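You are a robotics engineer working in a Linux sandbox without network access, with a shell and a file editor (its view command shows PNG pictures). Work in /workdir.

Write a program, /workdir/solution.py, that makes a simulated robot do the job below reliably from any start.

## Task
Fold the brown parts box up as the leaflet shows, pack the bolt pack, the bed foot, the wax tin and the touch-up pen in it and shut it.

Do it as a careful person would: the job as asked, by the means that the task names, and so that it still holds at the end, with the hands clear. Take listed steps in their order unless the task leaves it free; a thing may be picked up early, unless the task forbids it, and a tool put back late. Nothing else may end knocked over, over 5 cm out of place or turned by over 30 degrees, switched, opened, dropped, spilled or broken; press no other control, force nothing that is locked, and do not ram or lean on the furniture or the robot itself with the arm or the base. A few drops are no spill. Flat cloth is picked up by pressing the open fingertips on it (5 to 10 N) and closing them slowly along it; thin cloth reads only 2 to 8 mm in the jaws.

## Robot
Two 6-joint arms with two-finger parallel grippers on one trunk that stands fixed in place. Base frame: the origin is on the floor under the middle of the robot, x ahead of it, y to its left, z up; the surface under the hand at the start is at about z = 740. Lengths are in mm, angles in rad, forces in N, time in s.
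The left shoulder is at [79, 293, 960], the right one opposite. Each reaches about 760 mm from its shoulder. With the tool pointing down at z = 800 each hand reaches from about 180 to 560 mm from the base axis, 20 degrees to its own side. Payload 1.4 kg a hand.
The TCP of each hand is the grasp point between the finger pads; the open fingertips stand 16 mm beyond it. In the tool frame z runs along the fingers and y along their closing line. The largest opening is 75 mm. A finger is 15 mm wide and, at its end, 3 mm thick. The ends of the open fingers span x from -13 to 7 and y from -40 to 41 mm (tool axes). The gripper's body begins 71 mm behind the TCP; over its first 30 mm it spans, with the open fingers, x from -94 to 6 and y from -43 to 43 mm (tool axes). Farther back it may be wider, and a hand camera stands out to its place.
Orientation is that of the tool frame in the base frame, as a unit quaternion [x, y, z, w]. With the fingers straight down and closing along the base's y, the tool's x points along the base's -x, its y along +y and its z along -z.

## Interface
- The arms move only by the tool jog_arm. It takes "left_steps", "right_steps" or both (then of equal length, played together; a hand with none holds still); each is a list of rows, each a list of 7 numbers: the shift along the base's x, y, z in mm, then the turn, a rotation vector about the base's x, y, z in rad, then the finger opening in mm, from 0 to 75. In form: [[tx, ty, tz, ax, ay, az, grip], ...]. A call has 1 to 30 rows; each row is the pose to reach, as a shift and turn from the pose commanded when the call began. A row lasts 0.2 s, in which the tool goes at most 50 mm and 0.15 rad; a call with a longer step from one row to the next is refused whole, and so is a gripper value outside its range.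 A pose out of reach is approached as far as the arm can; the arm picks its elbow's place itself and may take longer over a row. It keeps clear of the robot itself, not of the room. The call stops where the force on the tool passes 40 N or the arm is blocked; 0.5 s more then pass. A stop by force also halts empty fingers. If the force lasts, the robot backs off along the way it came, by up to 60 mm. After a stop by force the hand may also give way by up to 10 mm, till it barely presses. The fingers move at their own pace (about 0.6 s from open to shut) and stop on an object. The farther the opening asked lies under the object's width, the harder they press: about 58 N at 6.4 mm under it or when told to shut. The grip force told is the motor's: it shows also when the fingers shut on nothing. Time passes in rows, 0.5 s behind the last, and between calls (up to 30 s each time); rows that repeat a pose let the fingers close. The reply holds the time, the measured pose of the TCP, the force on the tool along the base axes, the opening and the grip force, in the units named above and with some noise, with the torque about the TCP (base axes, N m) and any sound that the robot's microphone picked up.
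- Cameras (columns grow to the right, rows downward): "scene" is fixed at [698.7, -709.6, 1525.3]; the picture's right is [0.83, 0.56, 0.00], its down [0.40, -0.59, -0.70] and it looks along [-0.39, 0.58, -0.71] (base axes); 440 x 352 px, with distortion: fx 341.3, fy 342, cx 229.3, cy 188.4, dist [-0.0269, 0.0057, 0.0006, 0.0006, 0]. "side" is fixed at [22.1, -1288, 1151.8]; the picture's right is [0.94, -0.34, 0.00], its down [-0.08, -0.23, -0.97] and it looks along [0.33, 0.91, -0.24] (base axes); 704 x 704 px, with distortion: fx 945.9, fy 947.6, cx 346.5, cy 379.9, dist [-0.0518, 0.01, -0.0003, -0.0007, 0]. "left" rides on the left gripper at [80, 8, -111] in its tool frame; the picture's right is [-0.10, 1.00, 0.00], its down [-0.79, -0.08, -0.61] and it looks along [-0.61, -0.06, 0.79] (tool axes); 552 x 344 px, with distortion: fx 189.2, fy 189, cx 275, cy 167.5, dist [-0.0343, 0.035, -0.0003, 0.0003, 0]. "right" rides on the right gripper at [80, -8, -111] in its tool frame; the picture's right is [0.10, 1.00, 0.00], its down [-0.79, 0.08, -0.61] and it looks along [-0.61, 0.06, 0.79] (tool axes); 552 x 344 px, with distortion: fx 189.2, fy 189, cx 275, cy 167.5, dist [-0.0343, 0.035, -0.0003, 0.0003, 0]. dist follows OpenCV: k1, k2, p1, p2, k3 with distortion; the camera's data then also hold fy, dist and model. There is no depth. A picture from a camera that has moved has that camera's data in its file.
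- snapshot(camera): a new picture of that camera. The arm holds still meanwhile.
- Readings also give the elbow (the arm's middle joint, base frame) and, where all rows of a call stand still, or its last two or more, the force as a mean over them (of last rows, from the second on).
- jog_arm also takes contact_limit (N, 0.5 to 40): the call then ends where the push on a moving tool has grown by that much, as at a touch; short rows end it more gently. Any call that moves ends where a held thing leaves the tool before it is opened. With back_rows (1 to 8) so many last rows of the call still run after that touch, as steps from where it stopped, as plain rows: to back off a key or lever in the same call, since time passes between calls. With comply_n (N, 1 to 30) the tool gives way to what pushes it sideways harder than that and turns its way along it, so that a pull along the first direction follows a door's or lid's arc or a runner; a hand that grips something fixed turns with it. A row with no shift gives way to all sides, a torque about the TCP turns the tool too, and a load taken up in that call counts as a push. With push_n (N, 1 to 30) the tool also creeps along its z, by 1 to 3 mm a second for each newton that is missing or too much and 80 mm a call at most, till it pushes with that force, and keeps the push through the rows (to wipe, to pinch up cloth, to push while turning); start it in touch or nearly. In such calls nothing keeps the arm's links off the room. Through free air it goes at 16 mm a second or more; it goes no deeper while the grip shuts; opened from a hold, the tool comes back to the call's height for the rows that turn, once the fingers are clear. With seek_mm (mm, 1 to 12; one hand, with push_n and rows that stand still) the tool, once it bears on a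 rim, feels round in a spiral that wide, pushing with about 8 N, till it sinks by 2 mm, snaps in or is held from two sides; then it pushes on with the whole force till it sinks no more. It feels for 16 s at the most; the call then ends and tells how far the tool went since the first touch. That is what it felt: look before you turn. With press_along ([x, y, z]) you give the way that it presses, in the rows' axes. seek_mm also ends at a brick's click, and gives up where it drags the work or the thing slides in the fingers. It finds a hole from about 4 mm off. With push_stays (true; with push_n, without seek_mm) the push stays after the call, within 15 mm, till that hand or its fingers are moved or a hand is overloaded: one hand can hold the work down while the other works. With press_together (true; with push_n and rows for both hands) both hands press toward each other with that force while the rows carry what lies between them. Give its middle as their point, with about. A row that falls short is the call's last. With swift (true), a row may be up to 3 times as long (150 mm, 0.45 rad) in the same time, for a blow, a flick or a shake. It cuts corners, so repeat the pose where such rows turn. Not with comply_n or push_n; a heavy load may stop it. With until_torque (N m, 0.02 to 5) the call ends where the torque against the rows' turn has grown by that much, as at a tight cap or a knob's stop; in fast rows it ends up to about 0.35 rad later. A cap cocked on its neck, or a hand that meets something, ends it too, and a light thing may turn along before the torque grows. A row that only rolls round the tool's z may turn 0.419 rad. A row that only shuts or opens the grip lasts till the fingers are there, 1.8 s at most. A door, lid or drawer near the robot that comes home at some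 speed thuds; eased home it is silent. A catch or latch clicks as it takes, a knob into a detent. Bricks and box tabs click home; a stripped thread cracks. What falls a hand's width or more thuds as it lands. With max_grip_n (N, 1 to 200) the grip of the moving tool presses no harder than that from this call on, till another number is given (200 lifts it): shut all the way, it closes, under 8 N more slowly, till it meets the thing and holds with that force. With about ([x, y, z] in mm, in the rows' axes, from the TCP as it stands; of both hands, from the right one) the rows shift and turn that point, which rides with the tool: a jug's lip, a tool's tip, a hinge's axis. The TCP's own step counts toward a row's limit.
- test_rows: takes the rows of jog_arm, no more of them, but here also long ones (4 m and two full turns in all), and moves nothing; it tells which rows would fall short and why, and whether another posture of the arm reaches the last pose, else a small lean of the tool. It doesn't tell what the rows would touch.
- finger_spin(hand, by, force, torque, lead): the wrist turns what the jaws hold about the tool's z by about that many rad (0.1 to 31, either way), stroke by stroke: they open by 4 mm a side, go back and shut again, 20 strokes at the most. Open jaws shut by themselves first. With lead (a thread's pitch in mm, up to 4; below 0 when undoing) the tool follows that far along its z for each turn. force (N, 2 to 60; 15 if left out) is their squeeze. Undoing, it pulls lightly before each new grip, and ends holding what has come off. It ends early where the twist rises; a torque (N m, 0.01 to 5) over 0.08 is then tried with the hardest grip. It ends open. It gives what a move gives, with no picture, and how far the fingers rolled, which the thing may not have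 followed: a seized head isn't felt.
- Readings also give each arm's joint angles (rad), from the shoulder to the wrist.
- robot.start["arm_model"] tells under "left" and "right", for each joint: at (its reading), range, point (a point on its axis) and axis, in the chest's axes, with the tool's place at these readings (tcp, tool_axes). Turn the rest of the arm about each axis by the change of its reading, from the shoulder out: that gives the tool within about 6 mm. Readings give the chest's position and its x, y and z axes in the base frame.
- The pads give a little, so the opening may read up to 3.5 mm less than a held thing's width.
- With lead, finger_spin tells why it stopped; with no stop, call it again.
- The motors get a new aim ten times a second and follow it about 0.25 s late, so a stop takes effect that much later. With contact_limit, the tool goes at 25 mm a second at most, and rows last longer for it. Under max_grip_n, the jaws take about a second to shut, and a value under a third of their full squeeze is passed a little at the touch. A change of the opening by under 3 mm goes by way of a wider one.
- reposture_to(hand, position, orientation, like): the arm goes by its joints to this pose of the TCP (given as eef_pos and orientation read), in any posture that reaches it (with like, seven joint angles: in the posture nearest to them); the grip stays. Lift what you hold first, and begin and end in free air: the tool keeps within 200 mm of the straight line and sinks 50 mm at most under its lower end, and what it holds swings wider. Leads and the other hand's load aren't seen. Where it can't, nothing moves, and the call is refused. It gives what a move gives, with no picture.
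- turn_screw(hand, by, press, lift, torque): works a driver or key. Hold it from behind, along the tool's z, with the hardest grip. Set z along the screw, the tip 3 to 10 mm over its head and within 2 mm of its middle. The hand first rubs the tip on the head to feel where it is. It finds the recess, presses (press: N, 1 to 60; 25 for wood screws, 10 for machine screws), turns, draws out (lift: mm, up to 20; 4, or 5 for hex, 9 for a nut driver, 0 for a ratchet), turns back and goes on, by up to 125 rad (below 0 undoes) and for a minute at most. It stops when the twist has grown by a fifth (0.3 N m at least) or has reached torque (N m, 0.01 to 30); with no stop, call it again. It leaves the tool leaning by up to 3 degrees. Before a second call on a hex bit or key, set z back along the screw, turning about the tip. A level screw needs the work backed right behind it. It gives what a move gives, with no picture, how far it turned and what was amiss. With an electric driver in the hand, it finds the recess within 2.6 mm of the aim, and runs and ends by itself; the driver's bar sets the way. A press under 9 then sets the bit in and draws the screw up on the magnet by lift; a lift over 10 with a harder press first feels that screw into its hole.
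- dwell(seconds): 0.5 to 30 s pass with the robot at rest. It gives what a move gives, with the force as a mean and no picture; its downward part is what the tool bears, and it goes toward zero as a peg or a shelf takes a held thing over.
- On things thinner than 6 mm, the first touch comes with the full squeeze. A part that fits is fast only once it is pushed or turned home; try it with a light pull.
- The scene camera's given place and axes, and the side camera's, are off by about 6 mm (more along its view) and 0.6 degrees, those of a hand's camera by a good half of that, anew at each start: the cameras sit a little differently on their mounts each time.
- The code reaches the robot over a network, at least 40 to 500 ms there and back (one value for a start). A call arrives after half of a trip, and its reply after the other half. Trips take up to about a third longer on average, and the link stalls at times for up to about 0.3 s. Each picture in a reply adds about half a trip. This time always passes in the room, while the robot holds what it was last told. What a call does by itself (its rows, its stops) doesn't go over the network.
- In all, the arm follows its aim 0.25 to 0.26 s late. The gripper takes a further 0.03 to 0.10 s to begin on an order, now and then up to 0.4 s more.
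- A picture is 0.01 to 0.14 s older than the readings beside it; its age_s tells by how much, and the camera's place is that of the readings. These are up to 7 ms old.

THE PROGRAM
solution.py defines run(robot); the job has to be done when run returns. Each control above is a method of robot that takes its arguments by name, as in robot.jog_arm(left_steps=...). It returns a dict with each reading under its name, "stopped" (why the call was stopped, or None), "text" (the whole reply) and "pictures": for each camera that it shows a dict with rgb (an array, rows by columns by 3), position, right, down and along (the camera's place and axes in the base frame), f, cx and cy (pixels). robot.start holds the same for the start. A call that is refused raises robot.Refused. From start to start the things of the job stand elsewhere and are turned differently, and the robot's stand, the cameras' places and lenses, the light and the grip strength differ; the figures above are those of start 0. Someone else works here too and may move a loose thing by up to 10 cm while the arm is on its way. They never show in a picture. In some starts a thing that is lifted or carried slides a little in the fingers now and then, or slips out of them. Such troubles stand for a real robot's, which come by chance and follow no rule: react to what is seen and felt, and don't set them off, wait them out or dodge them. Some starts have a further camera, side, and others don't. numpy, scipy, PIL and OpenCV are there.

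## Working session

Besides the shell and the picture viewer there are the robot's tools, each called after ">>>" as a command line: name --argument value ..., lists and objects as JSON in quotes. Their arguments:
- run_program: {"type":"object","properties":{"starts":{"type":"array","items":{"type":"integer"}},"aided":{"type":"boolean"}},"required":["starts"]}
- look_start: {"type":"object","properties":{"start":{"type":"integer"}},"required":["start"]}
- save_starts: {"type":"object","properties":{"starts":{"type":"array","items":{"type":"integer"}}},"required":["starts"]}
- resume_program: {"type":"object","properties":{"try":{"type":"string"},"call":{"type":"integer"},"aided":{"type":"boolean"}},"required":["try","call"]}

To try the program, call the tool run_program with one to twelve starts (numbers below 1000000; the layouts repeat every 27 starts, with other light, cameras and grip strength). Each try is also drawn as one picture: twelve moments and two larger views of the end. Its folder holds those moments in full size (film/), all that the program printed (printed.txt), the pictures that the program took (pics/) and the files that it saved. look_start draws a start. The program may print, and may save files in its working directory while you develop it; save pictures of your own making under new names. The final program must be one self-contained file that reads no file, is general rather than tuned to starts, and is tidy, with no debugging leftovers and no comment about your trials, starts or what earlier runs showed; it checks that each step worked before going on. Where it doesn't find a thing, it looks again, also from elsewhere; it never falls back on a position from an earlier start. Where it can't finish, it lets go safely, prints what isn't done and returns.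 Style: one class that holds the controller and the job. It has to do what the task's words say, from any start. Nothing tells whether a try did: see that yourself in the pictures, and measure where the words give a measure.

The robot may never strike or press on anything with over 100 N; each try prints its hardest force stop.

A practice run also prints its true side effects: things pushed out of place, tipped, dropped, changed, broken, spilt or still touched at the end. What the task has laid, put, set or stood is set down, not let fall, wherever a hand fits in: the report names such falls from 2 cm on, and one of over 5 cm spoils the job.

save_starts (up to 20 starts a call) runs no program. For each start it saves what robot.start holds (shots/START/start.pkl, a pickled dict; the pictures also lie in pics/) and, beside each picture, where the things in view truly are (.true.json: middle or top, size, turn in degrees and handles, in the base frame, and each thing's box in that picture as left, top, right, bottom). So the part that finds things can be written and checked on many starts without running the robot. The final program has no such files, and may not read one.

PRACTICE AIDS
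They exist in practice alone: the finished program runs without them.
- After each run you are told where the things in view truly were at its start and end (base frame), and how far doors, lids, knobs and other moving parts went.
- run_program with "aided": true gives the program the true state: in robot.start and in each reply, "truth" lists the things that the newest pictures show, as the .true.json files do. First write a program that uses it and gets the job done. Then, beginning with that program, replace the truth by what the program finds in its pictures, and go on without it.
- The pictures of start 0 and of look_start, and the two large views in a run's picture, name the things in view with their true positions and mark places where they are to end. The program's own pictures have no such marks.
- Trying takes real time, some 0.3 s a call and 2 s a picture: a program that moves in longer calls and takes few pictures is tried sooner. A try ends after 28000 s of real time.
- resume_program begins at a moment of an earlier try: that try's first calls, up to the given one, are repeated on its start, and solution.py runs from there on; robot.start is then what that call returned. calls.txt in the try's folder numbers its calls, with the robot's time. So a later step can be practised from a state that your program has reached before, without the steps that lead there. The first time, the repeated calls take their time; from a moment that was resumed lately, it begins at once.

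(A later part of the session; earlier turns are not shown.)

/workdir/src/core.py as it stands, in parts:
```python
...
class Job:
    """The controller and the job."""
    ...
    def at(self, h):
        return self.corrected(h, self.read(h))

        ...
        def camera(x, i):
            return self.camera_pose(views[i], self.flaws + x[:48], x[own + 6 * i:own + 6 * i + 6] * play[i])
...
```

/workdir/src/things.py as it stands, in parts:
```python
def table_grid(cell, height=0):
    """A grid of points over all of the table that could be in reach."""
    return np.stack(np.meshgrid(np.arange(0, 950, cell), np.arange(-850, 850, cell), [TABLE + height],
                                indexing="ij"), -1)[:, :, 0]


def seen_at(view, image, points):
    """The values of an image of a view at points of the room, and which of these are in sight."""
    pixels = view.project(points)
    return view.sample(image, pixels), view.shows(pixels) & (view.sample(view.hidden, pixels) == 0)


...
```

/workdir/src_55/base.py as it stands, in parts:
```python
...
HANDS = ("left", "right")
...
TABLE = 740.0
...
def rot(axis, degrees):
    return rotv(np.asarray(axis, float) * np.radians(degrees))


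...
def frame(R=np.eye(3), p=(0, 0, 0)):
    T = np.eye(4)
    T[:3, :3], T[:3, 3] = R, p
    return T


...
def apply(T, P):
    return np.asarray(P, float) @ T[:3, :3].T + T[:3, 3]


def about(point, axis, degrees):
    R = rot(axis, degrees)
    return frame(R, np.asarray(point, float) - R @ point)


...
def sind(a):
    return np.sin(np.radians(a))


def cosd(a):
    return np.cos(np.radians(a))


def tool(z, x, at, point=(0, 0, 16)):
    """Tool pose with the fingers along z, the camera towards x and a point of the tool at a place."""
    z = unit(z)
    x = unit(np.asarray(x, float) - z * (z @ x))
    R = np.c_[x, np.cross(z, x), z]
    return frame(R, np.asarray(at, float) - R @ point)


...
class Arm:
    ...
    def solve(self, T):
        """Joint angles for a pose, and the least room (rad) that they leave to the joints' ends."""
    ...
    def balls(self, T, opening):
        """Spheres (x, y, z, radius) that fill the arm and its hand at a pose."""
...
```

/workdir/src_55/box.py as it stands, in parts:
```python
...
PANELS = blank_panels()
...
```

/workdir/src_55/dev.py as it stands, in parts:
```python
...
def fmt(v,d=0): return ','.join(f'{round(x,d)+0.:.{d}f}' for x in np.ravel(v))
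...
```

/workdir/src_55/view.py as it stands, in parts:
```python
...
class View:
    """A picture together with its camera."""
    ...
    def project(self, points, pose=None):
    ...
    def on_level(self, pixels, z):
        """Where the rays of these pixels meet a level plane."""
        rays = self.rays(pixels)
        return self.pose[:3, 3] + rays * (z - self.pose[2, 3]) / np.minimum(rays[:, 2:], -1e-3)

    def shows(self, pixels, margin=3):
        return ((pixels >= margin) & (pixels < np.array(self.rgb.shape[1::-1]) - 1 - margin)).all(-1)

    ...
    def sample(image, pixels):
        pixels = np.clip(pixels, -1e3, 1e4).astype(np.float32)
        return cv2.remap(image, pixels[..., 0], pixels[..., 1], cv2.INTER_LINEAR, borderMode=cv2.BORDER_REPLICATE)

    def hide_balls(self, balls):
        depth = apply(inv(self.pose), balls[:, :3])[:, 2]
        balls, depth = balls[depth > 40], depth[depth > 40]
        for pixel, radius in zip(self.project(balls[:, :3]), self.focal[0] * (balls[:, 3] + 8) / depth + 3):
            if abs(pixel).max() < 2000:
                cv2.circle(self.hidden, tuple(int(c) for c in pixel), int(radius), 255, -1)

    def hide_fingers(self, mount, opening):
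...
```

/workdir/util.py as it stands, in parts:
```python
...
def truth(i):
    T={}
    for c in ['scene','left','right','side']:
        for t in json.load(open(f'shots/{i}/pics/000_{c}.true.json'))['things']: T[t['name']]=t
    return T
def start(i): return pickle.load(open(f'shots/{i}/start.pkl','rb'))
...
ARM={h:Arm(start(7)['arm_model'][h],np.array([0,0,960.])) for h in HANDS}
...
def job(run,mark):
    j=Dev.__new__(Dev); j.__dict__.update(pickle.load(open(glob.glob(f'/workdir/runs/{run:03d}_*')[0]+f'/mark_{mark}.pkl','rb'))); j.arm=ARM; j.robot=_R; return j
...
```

View /workdir/v/a.png

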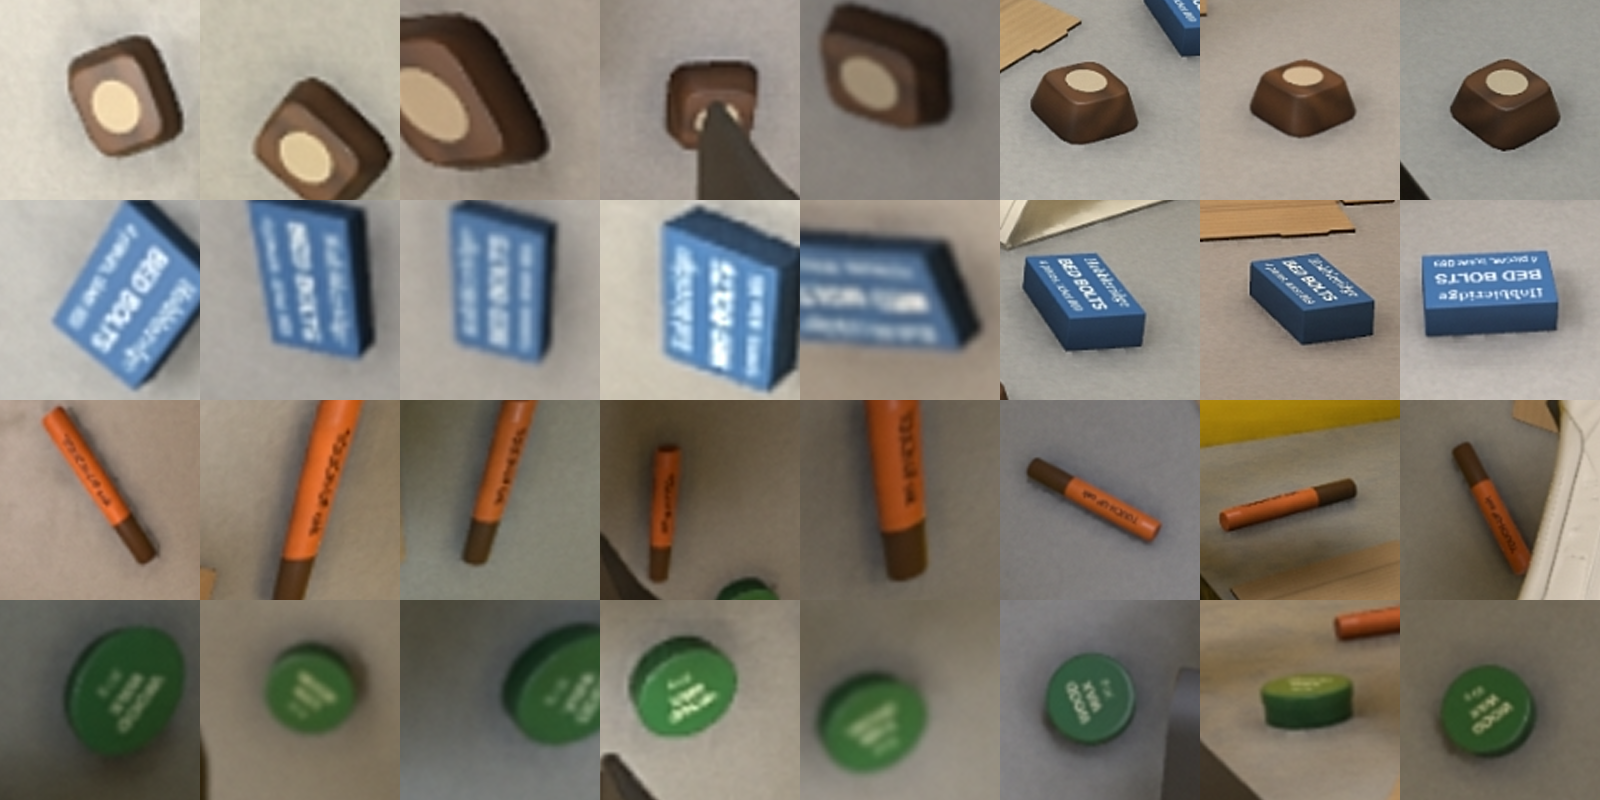

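```bash
cd /workdir && cat >> src/things.py <<'E'


def table_colour(views):
    """The bare table's colour (logarithms) in pictures of one camera."""
    grid = table_grid(10)[35:65, 30:-40]
    colours = np.vstack([colour[seen] for colour, seen in (seen_at(view, view.log, grid) for view in views)])
    if len(colours) < 50:
        return np.full(3, 4.9)
    warmth = colours[:, 0] - colours[:, 2]
    return np.median(colours[warmth <= np.percentile(warmth, 35)], 0)


def table_bounds(views):
    """The x of the table's near edge and the y of the wall at its left end."""
    grid, dark, yellow = table_grid(5), 0, 0
    for view in views:
        colour, seen = seen_at(view, view.log - view.white, grid)
        wall = colour[..., 1] - colour[..., 2] > 0.9
        card = ~wall & (colour[..., 0] - colour[..., 2] > 0.4)
        dark = dark + seen * ~card * np.where(wall | (colour[..., 1] < -0.6), 1.0, -1.0)
        yellow = yellow + seen * np.where(wall, 1.0, -1.0)
    edge = np.cumsum(dark[:110, 70:250].sum(1) + 0.01).argmax()
    wall = np.cumsum(yellow[70:150, 210:].sum(0) - 0.01).argmin() + 210
    return grid[edge, 0, 0] + 3, grid[0, wall, 1] + 3


def ring(radius, height, corner=0):
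    """Points round a circle, or round a square with rounded corners."""
    ways = np.array([(cosd(a), sind(a)) for a in np.arange(7.5, 360, 15)])
    return np.c_[radius * ways + corner * np.sign(ways), np.full(len(ways), height)]


PACK, FOOT, TIN, PEN = "bolt pack", "bed foot", "wax tin", "touch-up pen"
SHAPES = {
    PEN: np.array([(x, y, z + 8.5) for x in (-60, -30, 0, 22, 60) for y, z, _ in ring(8.5, 0)[::3]]),
    PACK: np.array(list(product((-37.5, 0, 37.5), (-22.5, 0, 22.5), (0, 22)))),
    FOOT: np.vstack([ring(10, 0, 16), ring(8, 21, 12)]),
    TIN: np.vstack([ring(25, 0), ring(26, 20)]),
}
BREADTH = {PEN: 17, PACK: 45, FOOT: 52, TIN: 52}


def item_balls(name, T):
    points = SHAPES[name][::1 if name == PACK else 3]
    return np.c_[apply(T, points), np.full(len(points), 4)]


def item_colour(view, name):
    """Which pixels have the colour of an item; of the pen, that of its barrel."""
    red, green, blue = np.moveaxis(view.log - view.white, 2, 0)
    red, blue = red - green, blue - green
    if name == PACK:
        return blue - red > 0.35
    if name == TIN:
        return (red < -0.1) & (red + blue < -0.3)
    if name == PEN:
        return red > 0.5
    return (red + blue / 2 - 0.15 * np.clip(green, -0.8, 0.5) > 0.16) & (red > 0.15)


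def sightings(view, name, level=TABLE):
    """Each pose in which an item's shape fits a patch of its colour, with a weight for how well it was seen."""
    mask = cv2.morphologyEx((item_colour(view, name) & (view.hidden == 0)).astype(np.uint8), cv2.MORPH_CLOSE,
                            np.ones((3, 3), np.uint8))
    covered = cv2.dilate(view.hidden, np.ones((5, 5), np.uint8))
    shape, ways = SHAPES[name][SHAPES[name][:, 0] < 40], ring(1, 0)[:, :2]
    for patch in cv2.findContours(mask, cv2.RETR_EXTERNAL, cv2.CHAIN_APPROX_NONE)[0]:
        hull = cv2.convexHull(patch)[:, 0].astype(float)
        if len(patch) < 16:
            continue
        outline = view.on_level(hull, level + 10)
        middle = (outline.min(0) + outline.max(0)) / 2
        pixel = np.linalg.norm(middle - view.pose[:3, 3]) / view.focal[0]
        if not (35 < np.linalg.norm(np.ptp(outline, axis=0)) < 220 and 150 < middle[0] < 930 and abs(middle[1]) < 750):
            continue
        extremes = hull[(hull @ ways.T).argmax(0)]
        free = view.shows(extremes, 2) & (view.sample(covered, extremes[None])[0] == 0)

        def pose(x):
            return frame(rot(Z, x[2]), (x[0], x[1], level))

        def misfit(x):
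            off = (view.project(apply(pose(x), shape)) @ ways.T).max(0) - (extremes * ways).sum(1) + x[3]
            return np.r_[np.where(free, off, np.minimum(off, 0)), 1.5 * x[3]]
        fit = min((least_squares(misfit, [*middle[:2], yaw, 0], max_nfev=12) for yaw in (0, 60, 120)),
                  key=lambda fit: fit.cost)
        T = pose(fit.x)

        def light(points):
            return seen_at(view, view.log[..., 0], apply(T, [points]))[0][0]
        if name == PEN and light([(42, 0, 9)]) > light([(-80, 0, 9)]):
            T = T @ about((-19, 0, 0), Z, 180)
        if name == FOOT and np.mean(light(ring(4, 23))) < np.median(light(ring(20, 20))) + 0.3:
            continue
        error = np.sqrt(2 * fit.cost / max(free.sum(), 1)) / (0.8 + 1.6 / pixel)
        if error < 1 and free.mean() > 0.5:
            yield T, (1.2 - error) * free.mean() ** 4 / pixel


def best_sighting(views, name, level=TABLE, within=lambda T: True):
    """The pose of an item that the pictures agree on best and the weight of its best view, or None and 0."""
    seen = [(T, weight) for view in views for T, weight in sightings(view, name, level) if within(T)]
    support = [weight + sum(w ** 0.5 for U, w in seen if np.linalg.norm(U[:3, 3] - T[:3, 3]) < 40) for T, weight in seen]
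    return seen[np.argmax(support)] if seen else (None, 0)
E
cat > t12.py <<'E'
from util import *
for i in range(27):
    s=start(i); j=Job(type('R',(),{'start':s})); V=[]; T=truth(i)
    for c in ('scene','left','right','side'):
        v=View(s['pictures'][c])
        for h in HANDS: v.hide_fingers(j.mount[h],75) if h==c else v.hide_balls(j.arm[h].balls(j.at(h),75))
        v.white=table_colour([v]); V.append(v)
    o=f'{i} {fmt(table_bounds(V[:3]))}'; t=time.time()
    for n in SHAPES:
        o+=' | '
        for v in V:
            S=[np.linalg.norm(U[:2,3]-T[n]['centre'][:2]) for U,w in sightings(v,n)]
            vis=seen_at(v,v.log,np.array([[T[n]['centre']]]))[1][0,0]
            o+=('+' if any(d<45 for d in S) else '0' if vis else '.')+'F'*sum(d>=45 for d in S)
        U,w=best_sighting(V,n)
        if U is not None: o+=f' {np.linalg.norm(U[:2,3]-T[n]["centre"][:2]):.0f}'+('' if n==TIN else f'/{(np.degrees(np.arctan2(U[1,0],U[0,0]))-T[n]["yaw"]+45)%90-45:.0f}')
    print(o,f'{time.time()-t:.1f}')
E
python3 t12.py
```

```text
0 238,633 | 0+.+ 19/-1 | ++++ 7/0 | +.++ 8/-2 | ++.+ 10 0.8
1 243,653 | 0+.+ 17/2 | ++++ 6/2 | +..+ 8/-5 | ++.+ 28 0.7
2 238,548 | ++0+ 10/0 | +.++ 11/-2 | ++++ 6/7 | +.0F+ 29 0.7
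3 288,708 | ++0F0F 63/-1 | ++++ 26/1 | +.++ 27/1 | ++.0F 12 0.8
4 283,603 | +.++ 22/0 | +.++ 10/0 | +0F.+ 12/-0 | +..+ 19 0.6
5 293,638 | ..0. | +.++ 18/-1 | +.++ 18/-5 | ..0F+ 65 0.6
6 288,668 | ++.+ 10/0 | ++0+ 5/-0 | ++++ 4/-1 | ++0F. 10 0.7
7 333,533 | 00.+ 27/-6 | +..+ 20/1 | +0++ 14/3 | +.++ 9 0.8
8 348,688 | ++.+ 10/-1 | +0.+ 10/-0 | +.++ 10/3 | +..+ 12 0.6
9 203,653 | ++.+ 14/0 | +..+ 12/-1 | +.+. 11/4 | ++++ 14 0.8
10 343,488 | +0.F+ 13/-7 | +0++ 2/1 | +0F.+ 5/-2 | ++.+ 7 0.7
11 283,648 | ++.+ 12/-5 | +..+ 5/2 | 0+.+ 5/-3 | ++.+ 6 0.7
12 193,568 | .+.+ 30/-1 | +.++ 8/-1 | +.++ 11/-2 | 0.++ 23 0.9
13 288,618 | ++.+ 17/-0 | +0F.+ 8/3 | +0F++ 8/5 | ++0F+ 14 0.8
14 228,668 | ++0+ 8/2 | +0.+ 9/-1 | +.++ 9/-2 | ++++ 10 0.7
15 238,683 | ++.+ 8/-1 | +.++ 5/2 | +0+. 5/-3 | ++.+ 6 0.5
16 228,523 | .+.+ 14/-2 | ++.+ 5/-1 | +.++ 4/2 | .+.+ 15 0.6
17 188,553 | .+.+ 9/1 | +..+ 7/-1 | +.++ 13/-5 | .+++ 9 0.5
18 238,628 | ++.0 32/-5 | +0F.+ 9/-0 | +0F.+ 9/2 | 0F+.+ 9 0.5
19 293,508 | +.++ 9/-0 | ++++ 8/-0 | ++++ 7/4 | ++.+ 7 0.6
20 238,673 | ++.+ 5/-0 | ++.+ 11/-3 | +.++ 12/-1 | ++.. 10 0.6
21 243,578 | ++.+ 8/0 | +0.+ 11/1 | ++++ 9/-1 | +.++ 8 0.6
22 253,708 | ++.+ 12/-1 | +0F.+ 6/1 | +.++ 4/0 | +.++ 10 0.7
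23 283,613 | .++0F 6/-1 | +.++ 6/0 | +.++ 6/-1 | ..00F 75 0.5
24 288,698 | ++.+ 21/-1 | ++.+ 15/1 | ++.+ 7/-2 | +... 19 0.5
25 293,513 | .++0 19/2 | +..+ 24/0 | +.++ 23/-4 | ..++ 33 0.7
26 188,713 | ++.+ 18/-0 | .0.+ 13/1 | ..++ 8/-6 | ++.+ 10 0.5
```

```bash
cd /workdir
cat > t14.py <<'E'
from util import *
j=job(23,26); j.items={}
class Stop(Exception): pass
out=[]
def pr(*a):
    if a[0] in('pry','bend','sharpen','ear'): out.append(a); raise Stop
j.pr=pr
def q(f,*a):
    try: f(*a)
    except Stop: r=out[-1]; return f'{r[2][0][0]}{r[3]:.0f}/{r[4]:.0f}'
    except Failed: return '--'
for yaw in (-15,0,15):
  for y in (-110,-60,-15):
    o=f'yaw {yaw} y {y}:'
    for x in (360,390,420,450,480):
        j.box=frame(rot(Z,yaw),(x,y,740)); o+=f' |{x}'
        j.angles=dict.fromkeys(PANELS,0.)
        for n in ('side+','side-'):
            j.angles[n]=25; o+=' '+q(j.bend,n,HANDS); j.angles[n]=85
    print(o,flush=True)
E
time python3 t14.py
```

```text
yaw -15 y -110: |360 r-20/62 r-20/40 |390 r-20/62 r-30/36 |420 r-20/53 r-30/49 |450 r-10/62 r-30/49 |480 r-10/58 r-30/45
yaw -15 y -60: |360 r-30/49 r-20/36 |390 r-30/53 l-30/40 |420 r-20/53 r-30/53 |450 r-10/62 r-30/49 |480 r-10/58 r-30/45
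yaw -15 y -15: |360 r-30/53 l-20/40 |390 r-30/53 l-30/40 |420 r-20/58 r-30/53 |450 r-10/62 r-30/53 |480 r-10/58 r-30/49
yaw 0 y -110: |360 r-10/62 l-10/53 |390 r-10/62 l-20/53 |420 r0/62 l-30/49 |450 r0/62 l-30/45 |480 r10/62 l-30/40
yaw 0 y -60: |360 l-20/58 l-10/49 |390 r-10/62 l-20/49 |420 r-10/58 l-30/49 |450 r0/62 l-30/45 |480 r10/62 r-30/40
yaw 0 y -15: |360 l-20/58 r-10/49 |390 r-10/62 r-20/49 |420 r0/62 r-30/45 |450 r0/58 r-30/45 |480 r10/62 r-30/40
yaw 15 y -110: |360 l-30/58 r-20/40 |390 l-30/58 l-20/45 |420 l-20/58 l-30/49 |450 l-10/58 l-30/58 |480 l0/58 l-30/58
yaw 15 y -60: |360 l-30/58 r-20/40 |390 l-30/58 r-30/40 |420 l-20/58 l-30/53 |450 l-10/58 l-30/58 |480 l0/58 l-30/53
yaw 15 y -15: |360 l-30/53 r-20/40 |390 l-30/58 r-30/40 |420 l-20/58 l-30/53 |450 l-10/58 l-30/53 |480 l-10/58 l-30/53
real	1m3.339s
user	1m3.377s
sys	0m0.048s
```

```bash
cd /workdir && cat > t14.py <<'E'
from util import *
a=ARM['left']
for cam in ((-1,0,0),(0,1,0),(1,0,0),(1,1,0)):
  o=f'{cam}'
  for t in (-20,-10,0,10,20,30,40,50,60,70):
    z=(sind(t),0,-cosd(t)); ok=[r for r in range(150,900,5) if all(a.solve(tool(z,cam,(79+r,293,744+u)))[1]>0.07 for u in (0,80))]
    b=a.balls(tool(z,cam,(600,293,744)),60); b=b[b[:,3]>5]
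    o+=f' {t}:'+(f'{ok[0]}-{ok[-1]}' if ok else '--')+f'({(b[:,2]-b[:,3]).min()-740:.0f})'
  print(o)
print(np.degrees(a.range).T, a.point)
E
python3 t14.py
```

```text
(-1, 0, 0) -20:150-340(22) -10:150-400(29) 0:150-450(35) 10:150-495(34) 20:150-540(33) 30:190-585(30) 40:235-630(26) 50:275-670(-1) 60:335-705(-29) 70:435-725(-57)
(0, 1, 0) -20:150-365(20) -10:150-435(28) 0:150-490(35) 10:150-535(28) 20:180-580(20) 30:225-625(12) 40:260-665(3) 50:290-700(-6) 60:380-720(-15) 70:470-730(-26)
(1, 0, 0) -20:--(33) -10:--(34) 0:--(35) 10:--(29) 20:--(22) 30:--(14) 40:--(-4) 50:--(-24) 60:--(-43) 70:150-155(-62)
(1, 1, 0) -20:--(24) -10:--(30) 0:--(35) 10:--(26) 20:--(16) 30:--(6) 40:--(-5) 50:--(-23) 60:405-660(-37) 70:485-730(-47)
[[-148.  -88.    2.  -88.    2. -118.]
 [ 173.  118.  175.   88.  178.  118.]] [[  60.    300.    919.1 ]
 [  79.97  299.94  960.  ]
 [  80.04  299.96 1224.03]
 [ 325.01  300.02 1284.08]
 [ 399.01  299.98 1283.98]
 [ 434.31  300.04 1283.98]]
```

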